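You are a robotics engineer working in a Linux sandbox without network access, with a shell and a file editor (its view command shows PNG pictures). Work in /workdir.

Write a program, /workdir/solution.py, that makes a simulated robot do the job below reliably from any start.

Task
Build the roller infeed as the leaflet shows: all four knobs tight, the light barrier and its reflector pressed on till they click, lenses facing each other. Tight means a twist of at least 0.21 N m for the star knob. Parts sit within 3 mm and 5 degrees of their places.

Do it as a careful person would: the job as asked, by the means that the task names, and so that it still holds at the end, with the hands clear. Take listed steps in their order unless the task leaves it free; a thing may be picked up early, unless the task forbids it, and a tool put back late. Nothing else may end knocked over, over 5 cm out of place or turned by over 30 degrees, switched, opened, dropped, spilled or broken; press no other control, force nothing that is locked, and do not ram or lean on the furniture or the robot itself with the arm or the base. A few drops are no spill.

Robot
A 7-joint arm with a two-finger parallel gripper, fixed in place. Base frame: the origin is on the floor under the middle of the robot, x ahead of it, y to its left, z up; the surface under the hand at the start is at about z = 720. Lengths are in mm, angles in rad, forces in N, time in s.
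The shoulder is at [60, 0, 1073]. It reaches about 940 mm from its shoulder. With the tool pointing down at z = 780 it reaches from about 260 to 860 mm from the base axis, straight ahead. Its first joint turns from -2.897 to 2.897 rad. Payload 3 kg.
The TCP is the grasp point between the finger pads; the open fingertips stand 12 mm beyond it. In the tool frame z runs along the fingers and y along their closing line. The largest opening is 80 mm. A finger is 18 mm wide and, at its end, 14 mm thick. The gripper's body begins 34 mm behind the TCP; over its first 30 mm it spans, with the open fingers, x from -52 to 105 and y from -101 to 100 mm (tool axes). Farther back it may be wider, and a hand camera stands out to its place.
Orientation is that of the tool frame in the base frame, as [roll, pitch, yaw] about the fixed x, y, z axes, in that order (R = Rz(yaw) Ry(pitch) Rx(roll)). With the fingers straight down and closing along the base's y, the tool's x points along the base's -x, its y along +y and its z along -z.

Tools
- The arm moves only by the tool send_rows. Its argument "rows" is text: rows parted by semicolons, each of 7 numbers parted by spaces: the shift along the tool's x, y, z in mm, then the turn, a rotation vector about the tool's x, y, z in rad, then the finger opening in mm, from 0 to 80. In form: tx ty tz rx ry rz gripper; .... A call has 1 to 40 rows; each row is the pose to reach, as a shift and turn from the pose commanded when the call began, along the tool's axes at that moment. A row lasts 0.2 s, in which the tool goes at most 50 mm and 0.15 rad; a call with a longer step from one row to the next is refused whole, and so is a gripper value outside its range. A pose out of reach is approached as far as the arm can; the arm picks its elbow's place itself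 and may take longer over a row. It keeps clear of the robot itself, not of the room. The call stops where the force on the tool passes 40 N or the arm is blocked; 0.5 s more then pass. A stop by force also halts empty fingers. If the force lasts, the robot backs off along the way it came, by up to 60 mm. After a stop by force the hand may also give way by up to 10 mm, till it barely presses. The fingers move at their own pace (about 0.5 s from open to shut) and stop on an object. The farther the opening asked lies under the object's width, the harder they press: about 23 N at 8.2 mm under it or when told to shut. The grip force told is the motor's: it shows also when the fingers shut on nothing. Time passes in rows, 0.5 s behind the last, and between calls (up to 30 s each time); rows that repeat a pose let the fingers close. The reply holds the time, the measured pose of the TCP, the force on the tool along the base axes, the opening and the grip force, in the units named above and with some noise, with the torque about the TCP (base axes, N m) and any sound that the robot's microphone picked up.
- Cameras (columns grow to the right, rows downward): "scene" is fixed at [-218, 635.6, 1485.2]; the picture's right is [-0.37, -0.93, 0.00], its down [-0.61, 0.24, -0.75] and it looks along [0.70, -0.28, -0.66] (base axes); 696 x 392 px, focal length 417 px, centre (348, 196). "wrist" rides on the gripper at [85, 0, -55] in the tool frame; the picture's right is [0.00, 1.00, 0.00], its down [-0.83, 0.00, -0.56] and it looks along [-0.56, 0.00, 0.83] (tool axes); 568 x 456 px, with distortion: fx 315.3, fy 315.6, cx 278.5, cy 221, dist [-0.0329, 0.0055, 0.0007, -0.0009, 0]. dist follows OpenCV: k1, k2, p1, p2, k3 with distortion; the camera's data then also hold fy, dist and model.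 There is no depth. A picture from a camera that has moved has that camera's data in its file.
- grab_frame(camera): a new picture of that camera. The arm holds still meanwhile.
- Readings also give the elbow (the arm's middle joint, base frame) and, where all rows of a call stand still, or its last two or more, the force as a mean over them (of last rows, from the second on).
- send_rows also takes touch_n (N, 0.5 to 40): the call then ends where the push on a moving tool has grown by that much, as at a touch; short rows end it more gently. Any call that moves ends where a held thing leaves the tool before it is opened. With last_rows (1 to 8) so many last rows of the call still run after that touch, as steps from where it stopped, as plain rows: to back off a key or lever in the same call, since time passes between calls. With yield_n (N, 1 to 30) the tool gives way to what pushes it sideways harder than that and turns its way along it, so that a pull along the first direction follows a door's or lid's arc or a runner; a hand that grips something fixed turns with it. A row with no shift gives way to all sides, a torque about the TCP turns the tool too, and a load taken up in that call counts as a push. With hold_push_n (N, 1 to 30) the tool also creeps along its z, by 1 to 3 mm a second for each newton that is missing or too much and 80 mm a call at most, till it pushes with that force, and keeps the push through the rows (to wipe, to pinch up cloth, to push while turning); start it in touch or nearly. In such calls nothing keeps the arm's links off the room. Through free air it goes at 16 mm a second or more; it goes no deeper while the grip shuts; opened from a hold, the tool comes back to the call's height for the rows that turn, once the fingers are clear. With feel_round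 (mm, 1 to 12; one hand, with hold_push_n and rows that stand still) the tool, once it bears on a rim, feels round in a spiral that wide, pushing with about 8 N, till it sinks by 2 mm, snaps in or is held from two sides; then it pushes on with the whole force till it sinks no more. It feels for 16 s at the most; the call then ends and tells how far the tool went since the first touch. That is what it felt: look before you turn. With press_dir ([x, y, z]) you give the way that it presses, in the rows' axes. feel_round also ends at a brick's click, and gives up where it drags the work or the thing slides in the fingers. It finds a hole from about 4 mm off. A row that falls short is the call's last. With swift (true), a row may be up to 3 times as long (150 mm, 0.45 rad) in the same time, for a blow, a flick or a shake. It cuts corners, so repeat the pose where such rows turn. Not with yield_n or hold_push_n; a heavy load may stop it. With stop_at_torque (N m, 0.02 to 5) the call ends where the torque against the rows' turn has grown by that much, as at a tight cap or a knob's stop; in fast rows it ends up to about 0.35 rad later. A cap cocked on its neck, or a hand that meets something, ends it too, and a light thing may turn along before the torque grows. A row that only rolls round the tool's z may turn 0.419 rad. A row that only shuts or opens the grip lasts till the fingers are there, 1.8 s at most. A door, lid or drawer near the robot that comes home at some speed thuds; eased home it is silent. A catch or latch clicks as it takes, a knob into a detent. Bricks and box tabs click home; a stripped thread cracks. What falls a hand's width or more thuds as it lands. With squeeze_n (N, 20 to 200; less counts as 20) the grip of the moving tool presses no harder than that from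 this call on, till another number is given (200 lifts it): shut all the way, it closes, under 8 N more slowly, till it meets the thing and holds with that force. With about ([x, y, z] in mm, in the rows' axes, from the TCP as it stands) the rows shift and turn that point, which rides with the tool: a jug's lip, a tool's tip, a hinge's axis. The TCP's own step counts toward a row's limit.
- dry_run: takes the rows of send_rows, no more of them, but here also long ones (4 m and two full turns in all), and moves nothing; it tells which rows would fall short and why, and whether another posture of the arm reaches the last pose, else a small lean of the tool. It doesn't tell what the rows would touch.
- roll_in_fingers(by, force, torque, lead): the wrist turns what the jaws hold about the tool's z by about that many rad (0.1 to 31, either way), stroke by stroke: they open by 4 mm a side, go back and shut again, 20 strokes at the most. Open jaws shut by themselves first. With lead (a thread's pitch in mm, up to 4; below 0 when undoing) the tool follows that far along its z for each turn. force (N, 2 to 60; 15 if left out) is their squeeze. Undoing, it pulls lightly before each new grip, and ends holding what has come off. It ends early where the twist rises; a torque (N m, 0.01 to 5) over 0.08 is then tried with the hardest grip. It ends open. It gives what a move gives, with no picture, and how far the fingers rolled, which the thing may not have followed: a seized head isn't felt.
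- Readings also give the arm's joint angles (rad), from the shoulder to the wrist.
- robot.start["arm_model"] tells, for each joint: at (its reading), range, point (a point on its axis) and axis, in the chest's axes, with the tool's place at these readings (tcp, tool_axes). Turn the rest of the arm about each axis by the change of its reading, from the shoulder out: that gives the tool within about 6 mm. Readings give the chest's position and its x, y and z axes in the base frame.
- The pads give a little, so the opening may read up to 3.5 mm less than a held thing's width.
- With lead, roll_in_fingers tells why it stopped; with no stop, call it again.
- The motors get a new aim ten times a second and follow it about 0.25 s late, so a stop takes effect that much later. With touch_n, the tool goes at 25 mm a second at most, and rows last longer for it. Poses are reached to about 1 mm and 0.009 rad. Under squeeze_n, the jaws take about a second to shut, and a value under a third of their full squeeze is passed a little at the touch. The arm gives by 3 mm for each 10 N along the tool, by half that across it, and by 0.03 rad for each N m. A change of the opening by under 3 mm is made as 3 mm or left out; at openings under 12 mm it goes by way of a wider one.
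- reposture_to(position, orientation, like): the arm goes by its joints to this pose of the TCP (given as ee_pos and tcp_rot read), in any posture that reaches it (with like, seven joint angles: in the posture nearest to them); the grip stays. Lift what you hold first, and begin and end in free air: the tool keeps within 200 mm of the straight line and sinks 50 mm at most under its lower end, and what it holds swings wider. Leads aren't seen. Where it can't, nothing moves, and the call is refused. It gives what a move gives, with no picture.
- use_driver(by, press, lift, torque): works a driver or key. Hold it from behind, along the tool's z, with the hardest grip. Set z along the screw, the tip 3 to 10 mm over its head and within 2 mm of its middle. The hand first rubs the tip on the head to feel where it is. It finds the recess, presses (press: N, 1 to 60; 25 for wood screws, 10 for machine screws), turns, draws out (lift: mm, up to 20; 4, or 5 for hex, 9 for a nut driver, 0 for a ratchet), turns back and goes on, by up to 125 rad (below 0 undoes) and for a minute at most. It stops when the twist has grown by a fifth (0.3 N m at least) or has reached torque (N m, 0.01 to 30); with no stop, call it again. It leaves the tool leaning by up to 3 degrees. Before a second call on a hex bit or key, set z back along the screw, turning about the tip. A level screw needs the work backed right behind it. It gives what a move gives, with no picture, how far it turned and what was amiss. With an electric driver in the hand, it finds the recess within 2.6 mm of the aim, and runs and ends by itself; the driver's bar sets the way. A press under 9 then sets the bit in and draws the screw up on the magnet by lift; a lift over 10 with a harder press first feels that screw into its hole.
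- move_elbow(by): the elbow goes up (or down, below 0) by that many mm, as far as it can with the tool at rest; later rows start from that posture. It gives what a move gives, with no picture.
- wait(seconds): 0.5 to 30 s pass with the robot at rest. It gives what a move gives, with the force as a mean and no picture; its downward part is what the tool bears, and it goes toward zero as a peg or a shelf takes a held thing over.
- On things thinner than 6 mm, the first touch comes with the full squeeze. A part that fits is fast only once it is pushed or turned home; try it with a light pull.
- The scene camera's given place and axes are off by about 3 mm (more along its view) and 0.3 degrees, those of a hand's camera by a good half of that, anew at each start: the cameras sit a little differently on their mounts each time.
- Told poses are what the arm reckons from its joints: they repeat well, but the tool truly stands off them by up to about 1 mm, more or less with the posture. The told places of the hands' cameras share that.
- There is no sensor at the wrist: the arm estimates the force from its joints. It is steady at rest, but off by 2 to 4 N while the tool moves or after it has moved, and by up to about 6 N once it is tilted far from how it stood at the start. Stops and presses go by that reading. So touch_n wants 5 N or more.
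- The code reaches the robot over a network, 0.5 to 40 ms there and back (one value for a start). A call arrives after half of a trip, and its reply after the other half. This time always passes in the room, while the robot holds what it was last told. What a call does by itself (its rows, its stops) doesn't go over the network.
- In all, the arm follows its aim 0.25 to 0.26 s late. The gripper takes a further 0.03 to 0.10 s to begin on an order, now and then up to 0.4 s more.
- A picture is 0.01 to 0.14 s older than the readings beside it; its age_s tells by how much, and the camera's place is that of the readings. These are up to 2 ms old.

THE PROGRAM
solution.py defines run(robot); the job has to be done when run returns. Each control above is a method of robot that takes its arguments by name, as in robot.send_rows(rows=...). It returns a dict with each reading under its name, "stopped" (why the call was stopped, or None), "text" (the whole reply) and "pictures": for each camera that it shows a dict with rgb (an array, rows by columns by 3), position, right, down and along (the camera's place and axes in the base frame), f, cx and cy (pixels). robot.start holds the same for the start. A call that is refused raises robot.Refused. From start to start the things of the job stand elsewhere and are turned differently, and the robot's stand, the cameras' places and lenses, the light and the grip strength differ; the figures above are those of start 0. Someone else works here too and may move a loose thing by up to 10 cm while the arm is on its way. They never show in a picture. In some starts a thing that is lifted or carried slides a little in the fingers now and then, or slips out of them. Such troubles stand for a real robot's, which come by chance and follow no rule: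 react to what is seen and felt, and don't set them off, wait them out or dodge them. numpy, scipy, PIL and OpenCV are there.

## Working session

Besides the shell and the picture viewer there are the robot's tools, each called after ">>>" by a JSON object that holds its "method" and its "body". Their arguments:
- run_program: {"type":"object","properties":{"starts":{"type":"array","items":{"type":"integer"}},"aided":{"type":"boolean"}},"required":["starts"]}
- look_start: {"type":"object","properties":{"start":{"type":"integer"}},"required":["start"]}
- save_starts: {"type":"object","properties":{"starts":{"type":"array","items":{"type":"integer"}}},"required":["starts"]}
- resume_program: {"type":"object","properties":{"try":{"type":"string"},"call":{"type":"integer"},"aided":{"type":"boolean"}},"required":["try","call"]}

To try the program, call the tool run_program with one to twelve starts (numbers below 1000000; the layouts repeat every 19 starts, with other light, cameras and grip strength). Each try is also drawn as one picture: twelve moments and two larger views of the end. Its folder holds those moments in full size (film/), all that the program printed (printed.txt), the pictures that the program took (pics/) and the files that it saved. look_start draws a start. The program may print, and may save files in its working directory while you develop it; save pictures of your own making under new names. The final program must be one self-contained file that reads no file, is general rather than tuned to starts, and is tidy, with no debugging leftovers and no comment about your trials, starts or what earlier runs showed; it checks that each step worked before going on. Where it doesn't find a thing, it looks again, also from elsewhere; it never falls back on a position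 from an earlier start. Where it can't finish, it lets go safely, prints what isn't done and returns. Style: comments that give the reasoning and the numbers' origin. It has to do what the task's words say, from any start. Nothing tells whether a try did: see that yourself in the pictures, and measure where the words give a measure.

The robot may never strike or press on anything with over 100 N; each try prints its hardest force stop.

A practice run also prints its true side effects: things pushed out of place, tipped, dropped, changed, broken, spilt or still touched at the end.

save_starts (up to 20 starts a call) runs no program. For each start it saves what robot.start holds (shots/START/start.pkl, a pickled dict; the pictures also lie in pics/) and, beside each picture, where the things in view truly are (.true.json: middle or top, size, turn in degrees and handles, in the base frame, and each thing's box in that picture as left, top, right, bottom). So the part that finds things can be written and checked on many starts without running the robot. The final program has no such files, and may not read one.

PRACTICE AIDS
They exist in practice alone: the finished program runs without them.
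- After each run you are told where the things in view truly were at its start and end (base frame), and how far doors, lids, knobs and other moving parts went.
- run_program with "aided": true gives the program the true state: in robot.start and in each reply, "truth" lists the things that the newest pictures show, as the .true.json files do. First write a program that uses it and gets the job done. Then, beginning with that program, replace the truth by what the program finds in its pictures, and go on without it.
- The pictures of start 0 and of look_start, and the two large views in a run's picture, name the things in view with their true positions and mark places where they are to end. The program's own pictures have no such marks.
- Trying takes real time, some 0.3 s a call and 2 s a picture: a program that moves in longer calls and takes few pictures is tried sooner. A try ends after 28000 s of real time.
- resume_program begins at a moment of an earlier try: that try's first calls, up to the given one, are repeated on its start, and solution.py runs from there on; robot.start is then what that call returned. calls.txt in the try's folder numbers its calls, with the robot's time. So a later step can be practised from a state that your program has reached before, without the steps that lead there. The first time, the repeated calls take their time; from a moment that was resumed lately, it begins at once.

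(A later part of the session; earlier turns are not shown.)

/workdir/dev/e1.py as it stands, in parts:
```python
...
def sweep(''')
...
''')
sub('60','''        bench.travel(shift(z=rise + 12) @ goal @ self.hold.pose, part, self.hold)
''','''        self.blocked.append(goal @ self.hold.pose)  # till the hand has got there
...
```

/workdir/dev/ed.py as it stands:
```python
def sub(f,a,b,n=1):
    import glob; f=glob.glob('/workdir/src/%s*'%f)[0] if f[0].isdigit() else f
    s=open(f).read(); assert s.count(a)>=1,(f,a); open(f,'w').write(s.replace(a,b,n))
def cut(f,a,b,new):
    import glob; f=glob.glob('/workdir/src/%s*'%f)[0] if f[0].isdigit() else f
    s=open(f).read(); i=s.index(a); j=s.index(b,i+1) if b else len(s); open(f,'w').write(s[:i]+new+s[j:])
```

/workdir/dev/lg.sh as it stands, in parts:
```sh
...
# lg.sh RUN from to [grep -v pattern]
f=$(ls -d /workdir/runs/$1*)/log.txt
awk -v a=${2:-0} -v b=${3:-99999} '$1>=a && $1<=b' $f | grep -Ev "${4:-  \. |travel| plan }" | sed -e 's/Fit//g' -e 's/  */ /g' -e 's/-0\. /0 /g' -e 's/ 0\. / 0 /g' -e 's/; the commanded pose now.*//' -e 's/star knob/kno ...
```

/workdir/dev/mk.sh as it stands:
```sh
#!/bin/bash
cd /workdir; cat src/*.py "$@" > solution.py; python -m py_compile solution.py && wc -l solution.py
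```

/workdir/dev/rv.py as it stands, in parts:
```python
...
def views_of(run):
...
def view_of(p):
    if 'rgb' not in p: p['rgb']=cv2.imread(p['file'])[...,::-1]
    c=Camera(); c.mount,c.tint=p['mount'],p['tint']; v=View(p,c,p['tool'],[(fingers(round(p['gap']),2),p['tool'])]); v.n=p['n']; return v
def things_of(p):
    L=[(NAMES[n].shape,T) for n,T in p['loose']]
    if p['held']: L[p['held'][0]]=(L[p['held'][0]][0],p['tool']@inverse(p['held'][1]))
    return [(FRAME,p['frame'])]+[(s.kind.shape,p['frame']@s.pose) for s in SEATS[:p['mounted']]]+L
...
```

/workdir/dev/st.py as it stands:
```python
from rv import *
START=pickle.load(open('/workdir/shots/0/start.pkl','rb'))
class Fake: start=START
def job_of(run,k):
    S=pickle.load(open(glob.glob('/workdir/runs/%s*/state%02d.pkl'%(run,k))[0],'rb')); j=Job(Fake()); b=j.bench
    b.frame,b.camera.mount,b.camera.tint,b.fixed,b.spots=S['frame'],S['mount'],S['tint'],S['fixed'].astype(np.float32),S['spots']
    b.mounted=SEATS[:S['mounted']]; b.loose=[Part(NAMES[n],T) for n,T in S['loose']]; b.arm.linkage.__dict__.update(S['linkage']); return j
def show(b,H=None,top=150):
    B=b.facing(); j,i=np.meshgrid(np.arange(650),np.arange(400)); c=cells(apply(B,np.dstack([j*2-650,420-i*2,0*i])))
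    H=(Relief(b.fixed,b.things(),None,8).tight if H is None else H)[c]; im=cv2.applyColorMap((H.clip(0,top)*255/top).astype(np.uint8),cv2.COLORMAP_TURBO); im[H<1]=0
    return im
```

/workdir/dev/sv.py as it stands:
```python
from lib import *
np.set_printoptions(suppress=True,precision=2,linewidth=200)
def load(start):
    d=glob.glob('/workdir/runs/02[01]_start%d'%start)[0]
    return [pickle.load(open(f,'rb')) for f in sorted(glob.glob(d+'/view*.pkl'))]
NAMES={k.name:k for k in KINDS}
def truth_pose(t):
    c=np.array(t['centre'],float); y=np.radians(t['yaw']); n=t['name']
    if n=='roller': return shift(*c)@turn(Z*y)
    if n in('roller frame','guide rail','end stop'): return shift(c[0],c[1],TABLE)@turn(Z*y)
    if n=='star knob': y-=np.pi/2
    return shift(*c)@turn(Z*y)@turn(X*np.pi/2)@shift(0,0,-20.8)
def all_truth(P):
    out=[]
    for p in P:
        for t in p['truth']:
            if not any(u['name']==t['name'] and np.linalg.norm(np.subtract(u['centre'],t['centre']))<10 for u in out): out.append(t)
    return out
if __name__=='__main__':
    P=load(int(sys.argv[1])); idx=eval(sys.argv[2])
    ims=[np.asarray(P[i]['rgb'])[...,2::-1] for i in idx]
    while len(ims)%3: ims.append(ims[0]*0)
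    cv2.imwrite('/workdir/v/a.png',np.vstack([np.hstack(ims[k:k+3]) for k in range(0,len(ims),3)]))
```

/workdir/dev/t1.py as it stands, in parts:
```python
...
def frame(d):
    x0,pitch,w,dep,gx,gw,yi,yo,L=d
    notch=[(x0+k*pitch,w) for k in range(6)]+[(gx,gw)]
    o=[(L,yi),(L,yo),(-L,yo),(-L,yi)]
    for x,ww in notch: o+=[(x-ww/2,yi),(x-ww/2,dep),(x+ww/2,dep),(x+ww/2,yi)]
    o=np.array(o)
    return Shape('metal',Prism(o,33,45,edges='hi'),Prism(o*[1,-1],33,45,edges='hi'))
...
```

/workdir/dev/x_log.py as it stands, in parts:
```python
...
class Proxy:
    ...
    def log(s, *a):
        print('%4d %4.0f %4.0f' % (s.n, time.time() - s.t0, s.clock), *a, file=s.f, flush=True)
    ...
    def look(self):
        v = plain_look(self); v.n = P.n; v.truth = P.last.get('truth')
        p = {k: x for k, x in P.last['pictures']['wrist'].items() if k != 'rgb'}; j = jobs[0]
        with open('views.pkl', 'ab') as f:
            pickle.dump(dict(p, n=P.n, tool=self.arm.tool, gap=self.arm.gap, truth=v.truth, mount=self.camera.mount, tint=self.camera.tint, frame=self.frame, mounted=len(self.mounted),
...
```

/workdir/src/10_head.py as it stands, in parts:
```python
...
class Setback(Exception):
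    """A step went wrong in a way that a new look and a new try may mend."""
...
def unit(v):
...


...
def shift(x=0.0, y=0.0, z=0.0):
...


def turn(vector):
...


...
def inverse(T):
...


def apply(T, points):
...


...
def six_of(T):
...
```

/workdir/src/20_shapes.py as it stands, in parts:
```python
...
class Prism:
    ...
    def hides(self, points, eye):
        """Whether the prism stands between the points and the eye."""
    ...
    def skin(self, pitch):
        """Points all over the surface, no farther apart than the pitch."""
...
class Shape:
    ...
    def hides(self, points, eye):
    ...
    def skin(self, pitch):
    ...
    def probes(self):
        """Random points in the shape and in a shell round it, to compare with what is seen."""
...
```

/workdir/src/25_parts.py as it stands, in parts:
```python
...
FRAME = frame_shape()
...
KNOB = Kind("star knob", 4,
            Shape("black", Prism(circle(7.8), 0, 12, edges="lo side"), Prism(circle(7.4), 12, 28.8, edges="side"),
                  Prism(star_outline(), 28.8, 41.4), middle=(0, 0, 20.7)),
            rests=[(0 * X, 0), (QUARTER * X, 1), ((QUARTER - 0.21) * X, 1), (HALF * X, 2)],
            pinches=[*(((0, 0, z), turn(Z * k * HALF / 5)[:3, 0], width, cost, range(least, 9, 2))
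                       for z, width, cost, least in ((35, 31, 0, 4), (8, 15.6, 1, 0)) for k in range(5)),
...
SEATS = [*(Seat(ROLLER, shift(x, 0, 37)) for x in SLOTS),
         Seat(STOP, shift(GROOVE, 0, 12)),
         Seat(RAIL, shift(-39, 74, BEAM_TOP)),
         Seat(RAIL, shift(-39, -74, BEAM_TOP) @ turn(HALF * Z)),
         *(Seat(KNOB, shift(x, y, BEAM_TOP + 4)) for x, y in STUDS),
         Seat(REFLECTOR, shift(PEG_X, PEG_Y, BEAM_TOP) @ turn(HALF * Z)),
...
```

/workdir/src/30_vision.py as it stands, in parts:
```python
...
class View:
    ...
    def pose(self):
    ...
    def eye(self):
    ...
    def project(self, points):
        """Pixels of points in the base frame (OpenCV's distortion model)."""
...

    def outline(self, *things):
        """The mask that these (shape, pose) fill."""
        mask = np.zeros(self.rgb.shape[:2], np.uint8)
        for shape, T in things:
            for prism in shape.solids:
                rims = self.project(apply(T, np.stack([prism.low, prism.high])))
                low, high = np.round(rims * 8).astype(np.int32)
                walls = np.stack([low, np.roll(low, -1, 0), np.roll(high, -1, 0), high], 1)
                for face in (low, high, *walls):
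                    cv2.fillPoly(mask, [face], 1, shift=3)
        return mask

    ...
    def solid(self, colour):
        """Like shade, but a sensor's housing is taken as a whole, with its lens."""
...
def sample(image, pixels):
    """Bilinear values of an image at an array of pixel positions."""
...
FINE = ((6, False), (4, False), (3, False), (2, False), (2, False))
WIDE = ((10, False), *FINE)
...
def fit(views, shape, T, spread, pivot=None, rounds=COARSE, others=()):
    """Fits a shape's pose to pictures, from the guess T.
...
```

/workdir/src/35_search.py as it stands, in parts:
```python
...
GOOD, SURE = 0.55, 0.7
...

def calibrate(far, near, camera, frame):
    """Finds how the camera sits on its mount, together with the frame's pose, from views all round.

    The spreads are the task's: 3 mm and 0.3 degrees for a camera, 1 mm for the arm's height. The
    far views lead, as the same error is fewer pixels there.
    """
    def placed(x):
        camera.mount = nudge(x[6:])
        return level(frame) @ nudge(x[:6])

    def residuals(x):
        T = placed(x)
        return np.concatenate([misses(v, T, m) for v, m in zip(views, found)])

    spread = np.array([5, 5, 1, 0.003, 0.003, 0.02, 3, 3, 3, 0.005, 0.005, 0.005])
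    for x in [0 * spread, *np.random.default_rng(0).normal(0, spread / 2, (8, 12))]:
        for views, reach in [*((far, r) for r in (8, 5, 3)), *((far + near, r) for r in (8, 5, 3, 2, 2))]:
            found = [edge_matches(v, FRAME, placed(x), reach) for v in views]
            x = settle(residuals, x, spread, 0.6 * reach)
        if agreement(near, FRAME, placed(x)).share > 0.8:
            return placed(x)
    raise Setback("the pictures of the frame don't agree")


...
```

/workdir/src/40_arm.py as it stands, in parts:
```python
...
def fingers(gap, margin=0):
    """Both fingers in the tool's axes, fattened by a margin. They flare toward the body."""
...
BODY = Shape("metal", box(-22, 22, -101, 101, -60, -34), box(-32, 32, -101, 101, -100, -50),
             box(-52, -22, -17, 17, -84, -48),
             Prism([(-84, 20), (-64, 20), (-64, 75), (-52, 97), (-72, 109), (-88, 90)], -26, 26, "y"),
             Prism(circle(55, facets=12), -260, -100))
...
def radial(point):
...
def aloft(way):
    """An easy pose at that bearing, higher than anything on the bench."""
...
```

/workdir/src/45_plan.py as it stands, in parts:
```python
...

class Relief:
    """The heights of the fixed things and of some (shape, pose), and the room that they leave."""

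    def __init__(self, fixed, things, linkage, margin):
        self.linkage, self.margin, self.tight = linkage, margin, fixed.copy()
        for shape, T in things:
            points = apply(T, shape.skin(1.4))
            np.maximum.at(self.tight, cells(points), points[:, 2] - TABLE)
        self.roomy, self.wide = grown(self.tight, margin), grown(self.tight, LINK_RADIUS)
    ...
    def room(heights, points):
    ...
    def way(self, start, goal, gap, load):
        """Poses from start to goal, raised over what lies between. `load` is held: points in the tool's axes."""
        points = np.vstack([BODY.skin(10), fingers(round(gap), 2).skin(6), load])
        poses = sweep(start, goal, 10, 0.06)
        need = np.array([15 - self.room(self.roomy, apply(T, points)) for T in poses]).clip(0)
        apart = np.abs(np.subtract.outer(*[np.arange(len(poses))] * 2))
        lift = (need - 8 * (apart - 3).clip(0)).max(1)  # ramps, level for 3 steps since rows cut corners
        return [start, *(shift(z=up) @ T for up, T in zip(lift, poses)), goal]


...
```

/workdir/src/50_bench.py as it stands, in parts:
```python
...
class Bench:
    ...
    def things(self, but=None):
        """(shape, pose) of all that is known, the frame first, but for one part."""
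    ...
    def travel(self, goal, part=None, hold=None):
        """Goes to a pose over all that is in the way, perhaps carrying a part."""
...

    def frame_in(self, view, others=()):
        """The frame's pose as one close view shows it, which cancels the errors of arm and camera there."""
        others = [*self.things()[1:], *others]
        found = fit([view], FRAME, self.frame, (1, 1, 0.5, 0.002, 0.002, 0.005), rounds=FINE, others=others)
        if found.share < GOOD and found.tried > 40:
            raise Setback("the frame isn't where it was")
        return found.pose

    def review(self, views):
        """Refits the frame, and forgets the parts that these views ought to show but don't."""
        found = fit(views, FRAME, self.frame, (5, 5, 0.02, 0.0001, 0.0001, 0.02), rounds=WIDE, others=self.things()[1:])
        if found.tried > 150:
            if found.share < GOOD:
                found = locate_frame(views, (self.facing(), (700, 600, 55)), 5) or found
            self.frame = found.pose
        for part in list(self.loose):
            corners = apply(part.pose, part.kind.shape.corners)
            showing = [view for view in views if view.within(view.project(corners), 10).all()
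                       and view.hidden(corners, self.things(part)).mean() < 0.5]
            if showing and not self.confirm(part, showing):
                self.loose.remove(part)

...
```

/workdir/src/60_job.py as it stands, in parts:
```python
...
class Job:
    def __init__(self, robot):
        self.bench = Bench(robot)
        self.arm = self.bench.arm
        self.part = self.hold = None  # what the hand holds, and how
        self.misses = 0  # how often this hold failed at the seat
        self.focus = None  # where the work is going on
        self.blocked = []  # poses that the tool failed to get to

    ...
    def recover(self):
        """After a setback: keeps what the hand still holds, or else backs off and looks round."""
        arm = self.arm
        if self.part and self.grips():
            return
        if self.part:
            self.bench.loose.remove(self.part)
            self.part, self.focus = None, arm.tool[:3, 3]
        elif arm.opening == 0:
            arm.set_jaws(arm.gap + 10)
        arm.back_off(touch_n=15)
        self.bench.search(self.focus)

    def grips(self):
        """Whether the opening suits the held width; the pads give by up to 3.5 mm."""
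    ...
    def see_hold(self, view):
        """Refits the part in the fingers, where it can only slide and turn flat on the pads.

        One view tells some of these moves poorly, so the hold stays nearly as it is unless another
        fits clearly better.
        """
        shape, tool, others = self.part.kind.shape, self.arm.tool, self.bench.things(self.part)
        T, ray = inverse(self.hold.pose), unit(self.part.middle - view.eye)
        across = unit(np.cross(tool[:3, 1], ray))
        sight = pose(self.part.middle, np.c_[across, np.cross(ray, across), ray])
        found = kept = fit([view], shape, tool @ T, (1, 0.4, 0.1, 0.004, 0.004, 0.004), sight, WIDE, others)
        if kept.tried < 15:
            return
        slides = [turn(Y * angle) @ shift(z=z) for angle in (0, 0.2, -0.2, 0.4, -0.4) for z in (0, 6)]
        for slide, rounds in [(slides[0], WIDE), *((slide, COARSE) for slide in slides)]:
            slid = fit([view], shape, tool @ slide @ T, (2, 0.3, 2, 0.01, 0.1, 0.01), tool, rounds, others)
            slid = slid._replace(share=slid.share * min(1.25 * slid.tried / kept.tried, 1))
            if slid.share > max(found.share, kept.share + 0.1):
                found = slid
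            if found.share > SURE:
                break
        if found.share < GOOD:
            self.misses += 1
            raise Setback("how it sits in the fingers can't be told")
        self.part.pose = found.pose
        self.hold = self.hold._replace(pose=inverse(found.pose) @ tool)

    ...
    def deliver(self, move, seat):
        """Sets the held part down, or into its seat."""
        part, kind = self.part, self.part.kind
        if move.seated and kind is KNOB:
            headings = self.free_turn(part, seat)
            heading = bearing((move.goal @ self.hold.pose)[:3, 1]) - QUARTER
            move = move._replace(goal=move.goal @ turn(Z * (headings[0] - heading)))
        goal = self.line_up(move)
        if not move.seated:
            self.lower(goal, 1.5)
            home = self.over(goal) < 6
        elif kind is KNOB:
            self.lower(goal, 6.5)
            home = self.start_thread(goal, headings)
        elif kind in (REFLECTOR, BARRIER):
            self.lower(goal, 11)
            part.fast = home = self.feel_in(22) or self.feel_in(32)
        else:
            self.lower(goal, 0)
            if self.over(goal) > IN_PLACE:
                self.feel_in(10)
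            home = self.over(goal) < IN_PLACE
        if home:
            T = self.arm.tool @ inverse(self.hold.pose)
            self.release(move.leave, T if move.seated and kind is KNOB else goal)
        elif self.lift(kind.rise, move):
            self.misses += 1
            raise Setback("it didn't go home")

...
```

```bash
cd /workdir/dev && cat > t41.py <<'EOF'
from rv import *
import re,time
class Assembly:
    def __init__(self, members):
        self.members, self.middle, self.probes = members, FRAME.middle, FRAME.probes
    def edge_points(self, eye, step):
        found = []
        for k, (shape, T) in enumerate(self.members):
            points, run, out = shape.edge_points(apply(inverse(T), eye), step)
            points, run, out = apply(T, points), run @ T[:3, :3].T, out @ T[:3, :3].T
            seen = ~hidden(points + 0.6 * out, eye, self.members[:k] + self.members[k + 1:])
            found.append((points[seen], run[seen], out[seen]))
        return map(np.concatenate, zip(*found))
def hidden(points, eye, things):
    hit = np.zeros(len(points), bool)
    for shape, T in things:
        back = inverse(T)
        hit |= shape.hides(apply(back, points), apply(back, eye))
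    return hit
rng=np.random.default_rng(0)
for run in sys.argv[1:]:
    A=views_of(run); d=list(A.values())[0]['dir']
    ns=[int(l.split()[0]) for l in open(d+'/log.txt') if ' frame_in ' in l]
    last={}
    for n in ns: last[A[n]['mounted']]=n
    for m,n in last.items():
        p=A[n]; v=view_of(p); th=things_of(p); F=p['frame']
        sp=(1, 1, 0.5, 0.002, 0.002, 0.005)
        a=fit([v],FRAME,F,sp,rounds=FINE,others=th[1:])
        S=Assembly([(FRAME,np.eye(4))]+[(s.kind.shape,s.pose) for s in SEATS[:m] if s.kind is not KNOB])
        oth=[t for t in th[1:] if t[0] is KNOB.shape]+th[1+m:]
        t=time.time(); b=fit([v],S,F,sp,rounds=FINE,others=oth); t=time.time()-t
        bad=[fit([v],S,shift(*unit(rng.normal(size=2))*r)@F,sp,rounds=FINE,others=oth).share for r in (10,30,50,80)]
        x=SEATS[m].pose[:3,3]; loc=lambda T: (apply(inverse(F)@T,x)-x).round(1)
        print(run[-7:],m,'frame %.2f/%d'%a[1:],loc(a.pose),' asm %.2f/%d'%b[1:],loc(b.pose),'%.1fs'%t,np.round(bad,2))
EOF
python t41.py 029_start5 029_start11 029_start8
```

```text
_start5 0 frame 0.96/111 [0.1 0.2 0. ]  asm 0.96/111 [0.1 0.2 0. ] 0.1s [0.62 0.22 0.08 0.06]
_start5 1 frame 0.98/151 [0.1 0.1 0.2]  asm 0.85/281 [0.1 0.1 0.2] 0.1s [0.07 0.08 0.07 0.06]
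_start5 2 frame 0.96/240 [ 0.   0.3 -0. ]  asm 0.69/493 [0.  0.3 0.1] 0.2s [0.31 0.06 0.08 0.18]
_start5 3 frame 0.98/253 [-0.1  0.3 -0.3]  asm 0.80/537 [-0.   0.3 -0.2] 0.2s [0.08 0.24 0.25 0.05]
_start5 4 frame 0.96/229 [-0.1  0.1  0. ]  asm 0.68/503 [0.4 0.1 0.1] 0.3s [0.19 0.11 0.1  0.14]
_start5 5 frame 0.94/153 [-0.   0.5  0. ]  asm 0.82/367 [-0.5  0.3  0.4] 0.3s [0.32 0.07 0.38 0.07]
_start5 6 frame 0.99/147 [-0.1  0.1  0.2]  asm 0.72/433 [-0.3 -0.   0.5] 0.3s [0.33 0.14 0.29 0.14]
_start5 7 frame 0.98/109 [-0.4  0.1  0.2]  asm 0.80/714 [-0.7 -0.   0.2] 0.4s [0.65 0.2  0.09 0.11]
_start5 8 frame 0.25/4 [0.2 0.7 0.2]  asm 0.81/720 [-0.5  0.8  0.2] 0.5s [0.31 0.43 0.46 0.17]
_start5 9 frame 0.96/110 [0.2 0.7 0.5]  asm 0.87/554 [-0.6 -0.2 -0.6] 0.4s [0.69 0.25 0.7  0.18]
_start5 10 frame 0.99/199 [-0.4  0.9  0.4]  asm 0.81/798 [-0.2  0.9  0.3] 0.5s [0.41 0.36 0.19 0.1 ]
_start5 11 frame 0.99/67 [-0.  -0.  -0.1]  asm 0.68/673 [-0.6  0.9  0.5] 0.5s [0.52 0.18 0.1  0.05]
_start5 12 frame 1.00/153 [-0.2  0.1  0.1]  asm 0.61/1088 [-0.1  0.8  0.9] 0.5s [0.23 0.14 0.08 0.08]
_start5 13 frame 0.98/124 [-0.6  0.6  0.5]  asm 0.81/379 [-0.9  0.5  0.4] 0.4s [0.51 0.3  0.21 0.08]
_start5 14 frame 0.99/75 [-0.5  0.4  0.5]  asm 0.57/538 [-0.   0.9  1. ] 0.5s [0.24 0.24 0.07 0.11]
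start11 0 frame 0.97/106 [ 0.1  0.2 -0.2]  asm 0.97/106 [ 0.1  0.2 -0.2] 0.1s [0.11 0.05 0.15 0.19]
start11 1 frame 0.96/147 [0.4 0.2 0.1]  asm 0.82/281 [0.3 0.1 0.3] 0.1s [0.05 0.06 0.07 0.05]
start11 2 frame 0.97/235 [0.1 0.3 0.2]  asm 0.80/497 [0.1 0.3 0.4] 0.2s [0.34 0.08 0.12 0.07]
start11 3 frame 0.97/253 [0.3 0.2 0.1]  asm 0.82/536 [-0.1 -0.   0.5] 0.2s [0.37 0.05 0.52 0.05]
start11 4 frame 0.97/221 [0.2 0.3 0.1]  asm 0.76/496 [0.1 0.2 0.3] 0.3s [0.34 0.05 0.16 0.08]
start11 5 frame 0.97/149 [ 0.2  0.4 -0. ]  asm 0.81/374 [-0.1  0.3  0.1] 0.3s [0.24 0.25 0.07 0.04]
start11 6 frame 0.96/144 [0.2 0.1 0.1]  asm 0.68/432 [-0.1  0.1  0.1] 0.3s [0.39 0.06 0.11 0.03]
start11 7 frame 0.98/113 [-0.4  0.1  0.2]  asm 0.78/704 [-0.2 -0.1  0.5] 0.4s [0.28 0.15 0.16 0.08]
start11 8 frame 0.95/38 [-0.  -0.5 -0.1]  asm 0.73/707 [ 0.  -0.   0.9] 0.5s [0.31 0.07 0.32 0.05]
start11 9 frame 0.94/98 [0.9 1.2 0.7]  asm 0.91/515 [-0.2  0.2 -0.8] 0.4s [0.19 0.07 0.05 0.5 ]
start11 10 frame 0.61/224 [0.  0.5 0.7]  asm 0.82/855 [ 0.2  0.6 -0.1] 0.4s [0.24 0.1  0.31 0.04]
start11 11 frame 0.91/67 [0.  0.8 0. ]  asm 0.73/673 [-0.4 -0.7 -0.2] 0.4s [0.2  0.11 0.32 0.07]
start11 12 frame 0.69/127 [ 0.6 -0.1  0.4]  asm 0.59/1127 [0.8 0.1 1.2] 0.5s [0.19 0.12 0.16 0.39]
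start11 13 frame 0.95/118 [-0.6  0.8  0.6]  asm 0.79/407 [-0.5  0.9  0.7] 0.4s [0.17 0.17 0.11 0.15]
start11 14 frame 0.95/77 [0.6 0.  0.7]  asm 0.59/537 [1.  0.7 1.3] 0.5s [0.22 0.36 0.05 0.03]
_start8 0 frame 0.98/127 [0.1 0.1 0. ]  asm 0.98/127 [0.1 0.1 0. ] 0.1s [0.08 0.19 0.14 0.01]
_start8 1 frame 0.97/156 [-0.1  0.3  0. ]  asm 0.85/284 [-0.   0.3  0.1] 0.1s [0.09 0.11 0.05 0.05]
_start8 2 frame 0.96/249 [-0.1  0.5  0.1]  asm 0.80/497 [-0.5  0.7  0.4] 0.2s [0.08 0.2  0.2  0.18]
_start8 3 frame 0.98/259 [0.  0.1 0.1]  asm 0.88/535 [-0.1 -0.   0.3] 0.2s [0.16 0.08 0.37 0.11]
_start8 4 frame 1.00/253 [-0.1  0.5 -0.2]  asm 0.81/557 [ 0.2  0.4 -0.3] 0.2s [0.1  0.12 0.18 0.06]
_start8 5 frame 0.98/129 [-0.1  0.2 -0.3]  asm 0.76/369 [-0.3 -0.1  0.1] 0.3s [0.46 0.06 0.23 0.12]
_start8 6 frame 0.99/141 [-0.4  0.2 -0.2]  asm 0.71/421 [-0.8  0.   0.1] 0.3s [0.35 0.13 0.42 0.09]
_start8 7 frame 0.98/110 [-0.5  0.2  0.2]  asm 0.79/601 [-0.9 -0.7 -0.4] 0.4s [0.44 0.2  0.5  0.12]
_start8 8 frame 0.97/31 [-0.1 -0.3 -0. ]  asm 0.75/668 [-0.9  0.2 -0.5] 0.4s [0.18 0.04 0.17 0.11]
_start8 9 frame 0.96/101 [0.5 1.1 1. ]  asm 0.92/515 [-0.3  0.4 -0. ] 0.4s [0.19 0.06 0.2  0.12]
_start8 10 frame 0.92/224 [-0.9  0.3  0.9]  asm 0.77/839 [-0.9  0.4  0.7] 0.4s [0.25 0.23 0.06 0.06]
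_start8 11 frame 0.90/10 [-0.1 -0.9  0.1]  asm 0.72/714 [-0.3 -1.   1. ] 0.4s [0.16 0.07 0.04 0.01]
_start8 12 frame 1.00/72 [-0.  -0.5 -0. ]  asm 0.70/1118 [-0.3 -0.7  0.3] 0.4s [0.18 0.18 0.11 0.15]
_start8 13 frame 0.94/127 [-0.6  0.8  0.6]  asm 0.79/380 [-0.5  0.7  0.4] 0.3s [0.24 0.11 0.2  0.08]
_start8 14 frame 0.82/74 [-0.1  0.1  0.2]  asm 0.59/551 [0.5 0.8 0.9] 0.4s [0.15 0.1  0.24 0.04]
```

```bash
cd /workdir/dev && cat > e2.py <<'EOF'
from ed import *
s=open('/workdir/src/20_shapes.py').read().rstrip('\n')+'''


def hidden(points, eye, things):
    """Which points lie behind one of these (shape, pose)."""
    hit = np.zeros(len(points), bool)
    for shape, T in things:
        back = inverse(T)
        hit |= shape.hides(apply(back, points), apply(back, eye))
    return hit


class Assembly:
    """Several (shape, pose) whose edges are fitted as one shape's. The first carries the others."""

    def __init__(self, members):
        self.members, self.middle, self.probes = members, members[0][0].middle, members[0][0].probes

    def edge_points(self, eye, step):
        found = []
        for k, (shape, T) in enumerate(self.members):
            points, run, out = shape.edge_points(apply(inverse(T), eye), step)
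            points, run, out = apply(T, points), run @ T[:3, :3].T, out @ T[:3, :3].T
            seen = ~hidden(points + 0.6 * out, eye, self.members[:k] + self.members[k + 1:])
            found.append((points[seen], run[seen], out[seen]))
        return map(np.concatenate, zip(*found))


'''
open('/workdir/src/20_shapes.py','w').write(s)
cut('30','        hit = np.zeros(len(points), bool)\n        for shape, T in [*self.blinds','    def outline','''        return hidden(points, self.eye, [*self.blinds, *others])

''')
sub('35','''def calibrate(''','''def pushed_poses(views, assembly, T):
    """Poses within 11 cm of T on the bench at which the members of an assembly have their colours."""
    steps, yaws = np.arange(-110, 111, 5.0), np.arange(-4, 5) * 0.08
    shifts = np.stack(np.meshgrid(steps, steps, [0], indexing="ij"), -1)
    scores = np.zeros((len(yaws), len(steps), len(steps)))
    for (k, yaw), view, (shape, U) in itertools.product(enumerate(yaws), views, assembly.members):
        inner, shell = (apply(T @ turn(Z * yaw) @ U, probes[:40]) for probes in shape.probes)
        filled = [sample(view.solid(shape.colour), view.project(points + shifts)).mean(2) for points in (inner, shell)]
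        scores[k] += filled[0] - filled[1] / 2
    peaks = np.argwhere(scores == ndimage.maximum_filter(scores, 3))
    peaks = peaks[np.argsort(-scores[tuple(peaks.T)])[:6]]
    return [shift(steps[i], steps[j]) @ T @ turn(Z * yaws[k]) for k, i, j in peaks]


def calibrate(''')
cut('50','    def frame_in','        for part in list(self.loose):','''    def assembly(self):
        """The frame with what is mounted on it. The knobs are left out, as they end at any turn."""
        return Assembly([(FRAME, np.eye(4)), *((s.kind.shape, s.pose) for s in self.mounted if s.kind is not KNOB)])

    def fit_frame(self, views, T, spread, rounds):
        others = [(shape, U) for shape, U in self.things()[1:len(self.mounted) + 1] if shape is KNOB.shape]
        others += [(part.kind.shape, part.pose) for part in self.loose]
        return fit(views, self.assembly(), T, spread, rounds=rounds, others=others)

    def frame_in(self, view):
        """The frame's pose as one close view shows it, which cancels the errors of arm and camera there."""
        found = self.fit_frame([view], self.frame, (1, 1, 0.5, 0.002, 0.002, 0.005), FINE)
        if found.share < 0.45:  # less than GOOD, as the mounted parts have some play
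            raise Setback("the frame isn't where it was")
        return found.pose

    def follow_frame(self, views):
        """Refits the frame, and searches round it if it has been pushed."""
        spread = (5, 5, 0.02, 0.0001, 0.0001, 0.04)
        found = self.fit_frame(views, self.frame, spread, WIDE)
        if found.tried > 150 and found.share < SURE:
            others = [self.fit_frame(views, T, spread, WIDE) for T in pushed_poses(views, self.assembly(), self.frame)]
            found = max([found, *others], key=lambda f: f.share * (f.tried > 150))
        if found.tried > 150 and found.share > GOOD:
            self.frame = found.pose

    def check_frame(self, part, hold):
        """Looks for the frame from high up, with a part in the hand."""
        views = []
        for side in (-0.2, 0.2):
            self.travel(aloft(radial(self.frame[:3, 3]) + side), part, hold)
            views.append(self.look())
            views[-1].blinds.append((part.kind.shape, self.arm.tool @ inverse(hold.pose)))
        self.follow_frame(views)

    def review(self, views):
        """Refits the frame, and forgets the parts that these views ought to show but don't."""
        self.follow_frame(views)
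''')
sub('60','''        if self.part and self.grips():
            return
        if self.part:''','''        if self.part and self.grips():
            self.misses += 1
            if self.misses == 2:
                self.bench.check_frame(self.part, self.hold)
            return
        if self.part:''')
sub('60','''            self.misses += 1
            raise Setback("how it sits''','''            raise Setback("how it sits''')
sub('60','''            self.misses += 1
            raise Setback("it didn't go home")''','''            raise Setback("it didn't go home")''')
sub('60','# how often this hold failed at the seat','# the setbacks with this hold')
sub('60','''        bench.travel(shift(z=rise + 12) @ goal''','''        bench.travel(shift(z=rise + SAG) @ goal''')
sub('45','''        points = np.vstack([BODY.skin(10), fingers(round(gap), 2).skin(6), load])
        poses = sweep(start, goal, 10, 0.06)
        need = np.array([15 - self.room(self.roomy, apply(T, points)) for T in poses]).clip(0)''','''        hand, poses = np.vstack([BODY.skin(10), fingers(round(gap), 2).skin(6)]), sweep(start, goal, 10, 0.06)
        need = np.array([15 - self.room(self.roomy, np.r_[apply(T, hand), apply(T, load) - SAG / 2 * Z])
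                         for T in poses]).clip(0)''')
sub('45','''class Relief:''','''SAG = 30.0  # room under a carried part, in case it slides or tips in the fingers


class Relief:''')
EOF
python e2.py; cd ..; dev/mk.sh dev/x_log.py; cd dev; head -c 600 sv.py; cat > t42.py <<'EOF'
from st import *
import time
rng=np.random.default_rng(0)
for run in sys.argv[1:]:
    A=views_of(run)
    # search views: triples of consecutive look_at views at about 280 mm
    ns=[n for n,p in A.items() if p['tool'][2,3]>900 and n>55 and np.linalg.norm(p['tool'][:2,3]-p['frame'][:2,3])<330]
    groups={}
    for n in ns: groups.setdefault(A[n]['mounted'],[]).append(n)
    for m,g in groups.items():
        j=job_of(run,m); b=j.bench; F=b.frame.copy(); vs=[view_of(A[n]) for n in g[:2]]
        for r in (0,30,60,100):
            b.frame=shift(*unit(rng.normal(size=2))*r)@F@turn(Z*rng.uniform(-.15,.15)*(r>0)); t=time.time(); b.follow_frame(vs)
            print(run,m,g[:2],r,six_of(inverse(F)@b.frame).round(2),b.fit_frame(vs,b.frame,(1,1,1,.01,.01,.01),FINE)[1:],'%.0fs'%(time.time()-t))
EOF
python t42.py 029_start5 029_start4 029_start7 029_start11 028_start3
```

```text
2071 solution.py
from lib import *
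np.set_printoptions(suppress=True,precision=2,linewidth=200)
def load(start):
    d=glob.glob('/workdir/runs/02[01]_start%d'%start)[0]
    return [pickle.load(open(f,'rb')) for f in sorted(glob.glob(d+'/view*.pkl'))]
NAMES={k.name:k for k in KINDS}
def truth_pose(t):
    c=np.array(t['centre'],float); y=np.radians(t['yaw']); n=t['name']
    if n=='roller': return shift(*c)@turn(Z*y)
    if n in('roller frame','guide rail','end stop'): return shift(c[0],c[1],TABLE)@turn(Z*y)
    if n=='star knob': y-=np.pi/2
    return shift(*c)@turn(Z*y)@turn(X*np.pi/2)@shift(0,0,-20.8)
def a029_start5 8 [201, 203] 0 [-0.2  -0.17  0.01  0.   -0.   -0.  ] (np.float64(0.8770370370370371), 675) 1s
029_start5 8 [201, 203] 30 [-0.2  -0.17  0.01  0.   -0.   -0.  ] (np.float64(0.8814814814814815), 675) 6s
029_start5 8 [201, 203] 60 [-0.2  -0.17  0.01  0.    0.   -0.  ] (np.float64(0.8770370370370371), 675) 6s
029_start5 8 [201, 203] 100 [-0.2  -0.17  0.01  0.   -0.   -0.  ] (np.float64(0.88), 675) 6s
029_start4 14 [721, 723] 0 [ 0.01 -0.16  0.   -0.    0.    0.02] (np.float64(0.8356643356643356), 286) 8s
029_start4 14 [721, 723] 30 [ -7.46 -29.06  -0.04  -0.     0.     0.01] (np.float64(0.2390745501285347), 389) 8s
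029_start4 14 [721, 723] 60 [-17.98  57.24   0.11   0.    -0.    -0.14] (np.float64(0.26548672566371684), 113) 1s
029_start4 14 [721, 723] 100 [-0.03 -1.01  0.   -0.    0.    0.  ] (np.float64(0.8402777777777778), 288) 7s
029_start7 14 [673, 675] 0 [ 0.77  0.26  0.02  0.   -0.   -0.  ] (np.float64(0.7988826815642458), 716) 1s
029_start7 14 [673, 675] 30 [ 0.76  0.28  0.02  0.   -0.   -0.  ] (np.float64(0.7972027972027972), 715) 7s
029_start7 14 [673, 675] 60 [ 0.76  0.27  0.02 -0.   -0.   -0.  ] (np.float64(0.7988826815642458), 716) 6s
029_start7 14 [673, 675] 100 [ 0.78  0.29  0.02  0.   -0.   -0.  ] (np.float64(0.7986013986013986), 715) 8s
029_start11 12 [573, 575] 0 [ 0.52 -0.27  0.03  0.    0.    0.01] (np.float64(0.8021565869667135), 2133) 2s
029_start11 12 [573, 575] 30 [ 0.52 -0.27  0.03  0.   -0.    0.01] (np.float64(0.801594746716698), 2132) 8s
029_start11 12 [573, 575] 60 [ 0.54 -0.27  0.03  0.   -0.    0.01] (np.float64(0.799812030075188), 2128) 8s
029_start11 12 [573, 575] 100 [ 0.52 -0.27  0.03 -0.    0.    0.01] (np.float64(0.8007518796992481), 2128) 8s
028_start3 6 [169, 171] 0 [ 0.01 -0.48 -0.    0.   -0.    0.  ] (np.float64(0.8622222222222222), 225) 1s
028_start3 6 [169, 171] 30 [-21.1  -21.33  -0.05  -0.    -0.    -0.13] (np.float64(0.19718309859154928), 213) 5s
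028_start3 6 [169, 171] 60 [-52.95 -28.21  -0.07   0.    -0.    -0.01] (np.float64(0.4452054794520548), 146) 1s
028_start3 6 [169, 171] 100 [ 96.83 -24.97  -0.09  -0.    -0.    -0.13] (np.float64(0.08101571946795647), 827) 5s
028_start3 10 [333, 335] 0 [-0.32 -0.87 -0.    0.   -0.    0.01] (np.float64(0.7354838709677419), 310) 1s
028_start3 10 [333, 335] 30 [-29.39  -6.    -0.01  -0.     0.     0.05] (np.float64(0.26666666666666666), 195) 6s
028_start3 10 [333, 335] 60 [ 5.32 59.76  0.16  0.   -0.   -0.04] (np.float64(0.14173228346456693), 254) 5s
028_start3 10 [333, 335] 100 [-72.25 -69.14  -0.17  -0.     0.     0.13] (np.float64(0.2), 60) 1s
028_start3 13 [774, 776] 0 [ 0.13 -0.2   0.01 -0.   -0.    0.  ] (np.float64(0.7330827067669173), 532) 7s
028_start3 13 [774, 776] 30 [ 0.13 -0.24  0.01 -0.    0.    0.  ] (np.float64(0.7344632768361582), 531) 7s
028_start3 13 [774, 776] 60 [-59.15  10.04   0.04  -0.     0.     0.08] (np.float64(0.15517241379310345), 116) 1s
028_start3 13 [774, 776] 100 [ 0.16 -0.13  0.01 -0.   -0.    0.  ] (np.float64(0.7330827067669173), 532) 8s
028_start3 14 [881] 0 [0. 0. 0. 0. 0. 0.] (np.float64(1.0), 4) 1s
028_start3 14 [881] 30 [ 1.17 29.98  0.08  0.   -0.    0.07] (np.float64(0.0), 0) 1s
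028_start3 14 [881] 60 [-56.08  21.34   0.07  -0.    -0.    -0.15] (0.0, 0) 0s
028_start3 14 [881] 100 [86.85 49.58  0.12 -0.    0.    0.14] (np.float64(0.0), 280) 5s
```

```bash
cd /workdir/dev && cat > e3.py <<'EOF'
from ed import *
cut('50','    def follow_frame','    def check_frame','''    def follow_frame(self, views):
        """Refits the frame if these views show enough of it, and searches round it if it has been pushed."""
        spread = (5, 5, 0.02, 0.0001, 0.0001, 0.04)
        fits = [self.fit_frame(views, self.frame, spread, WIDE)]
        if fits[0].share < GOOD and fits[0].tried > 150:
            fits += [self.fit_frame(views, T, spread, WIDE) for T in pushed_poses(views, self.assembly(), self.frame)]
        found = max(fits, key=lambda f: f.share * (f.tried > 350))
        if found.tried > 350 and found.share > GOOD:
            self.frame = found.pose

''')
EOF
python e3.py; cd ..; dev/mk.sh dev/x_log.py
```

```text
2071 solution.py
```

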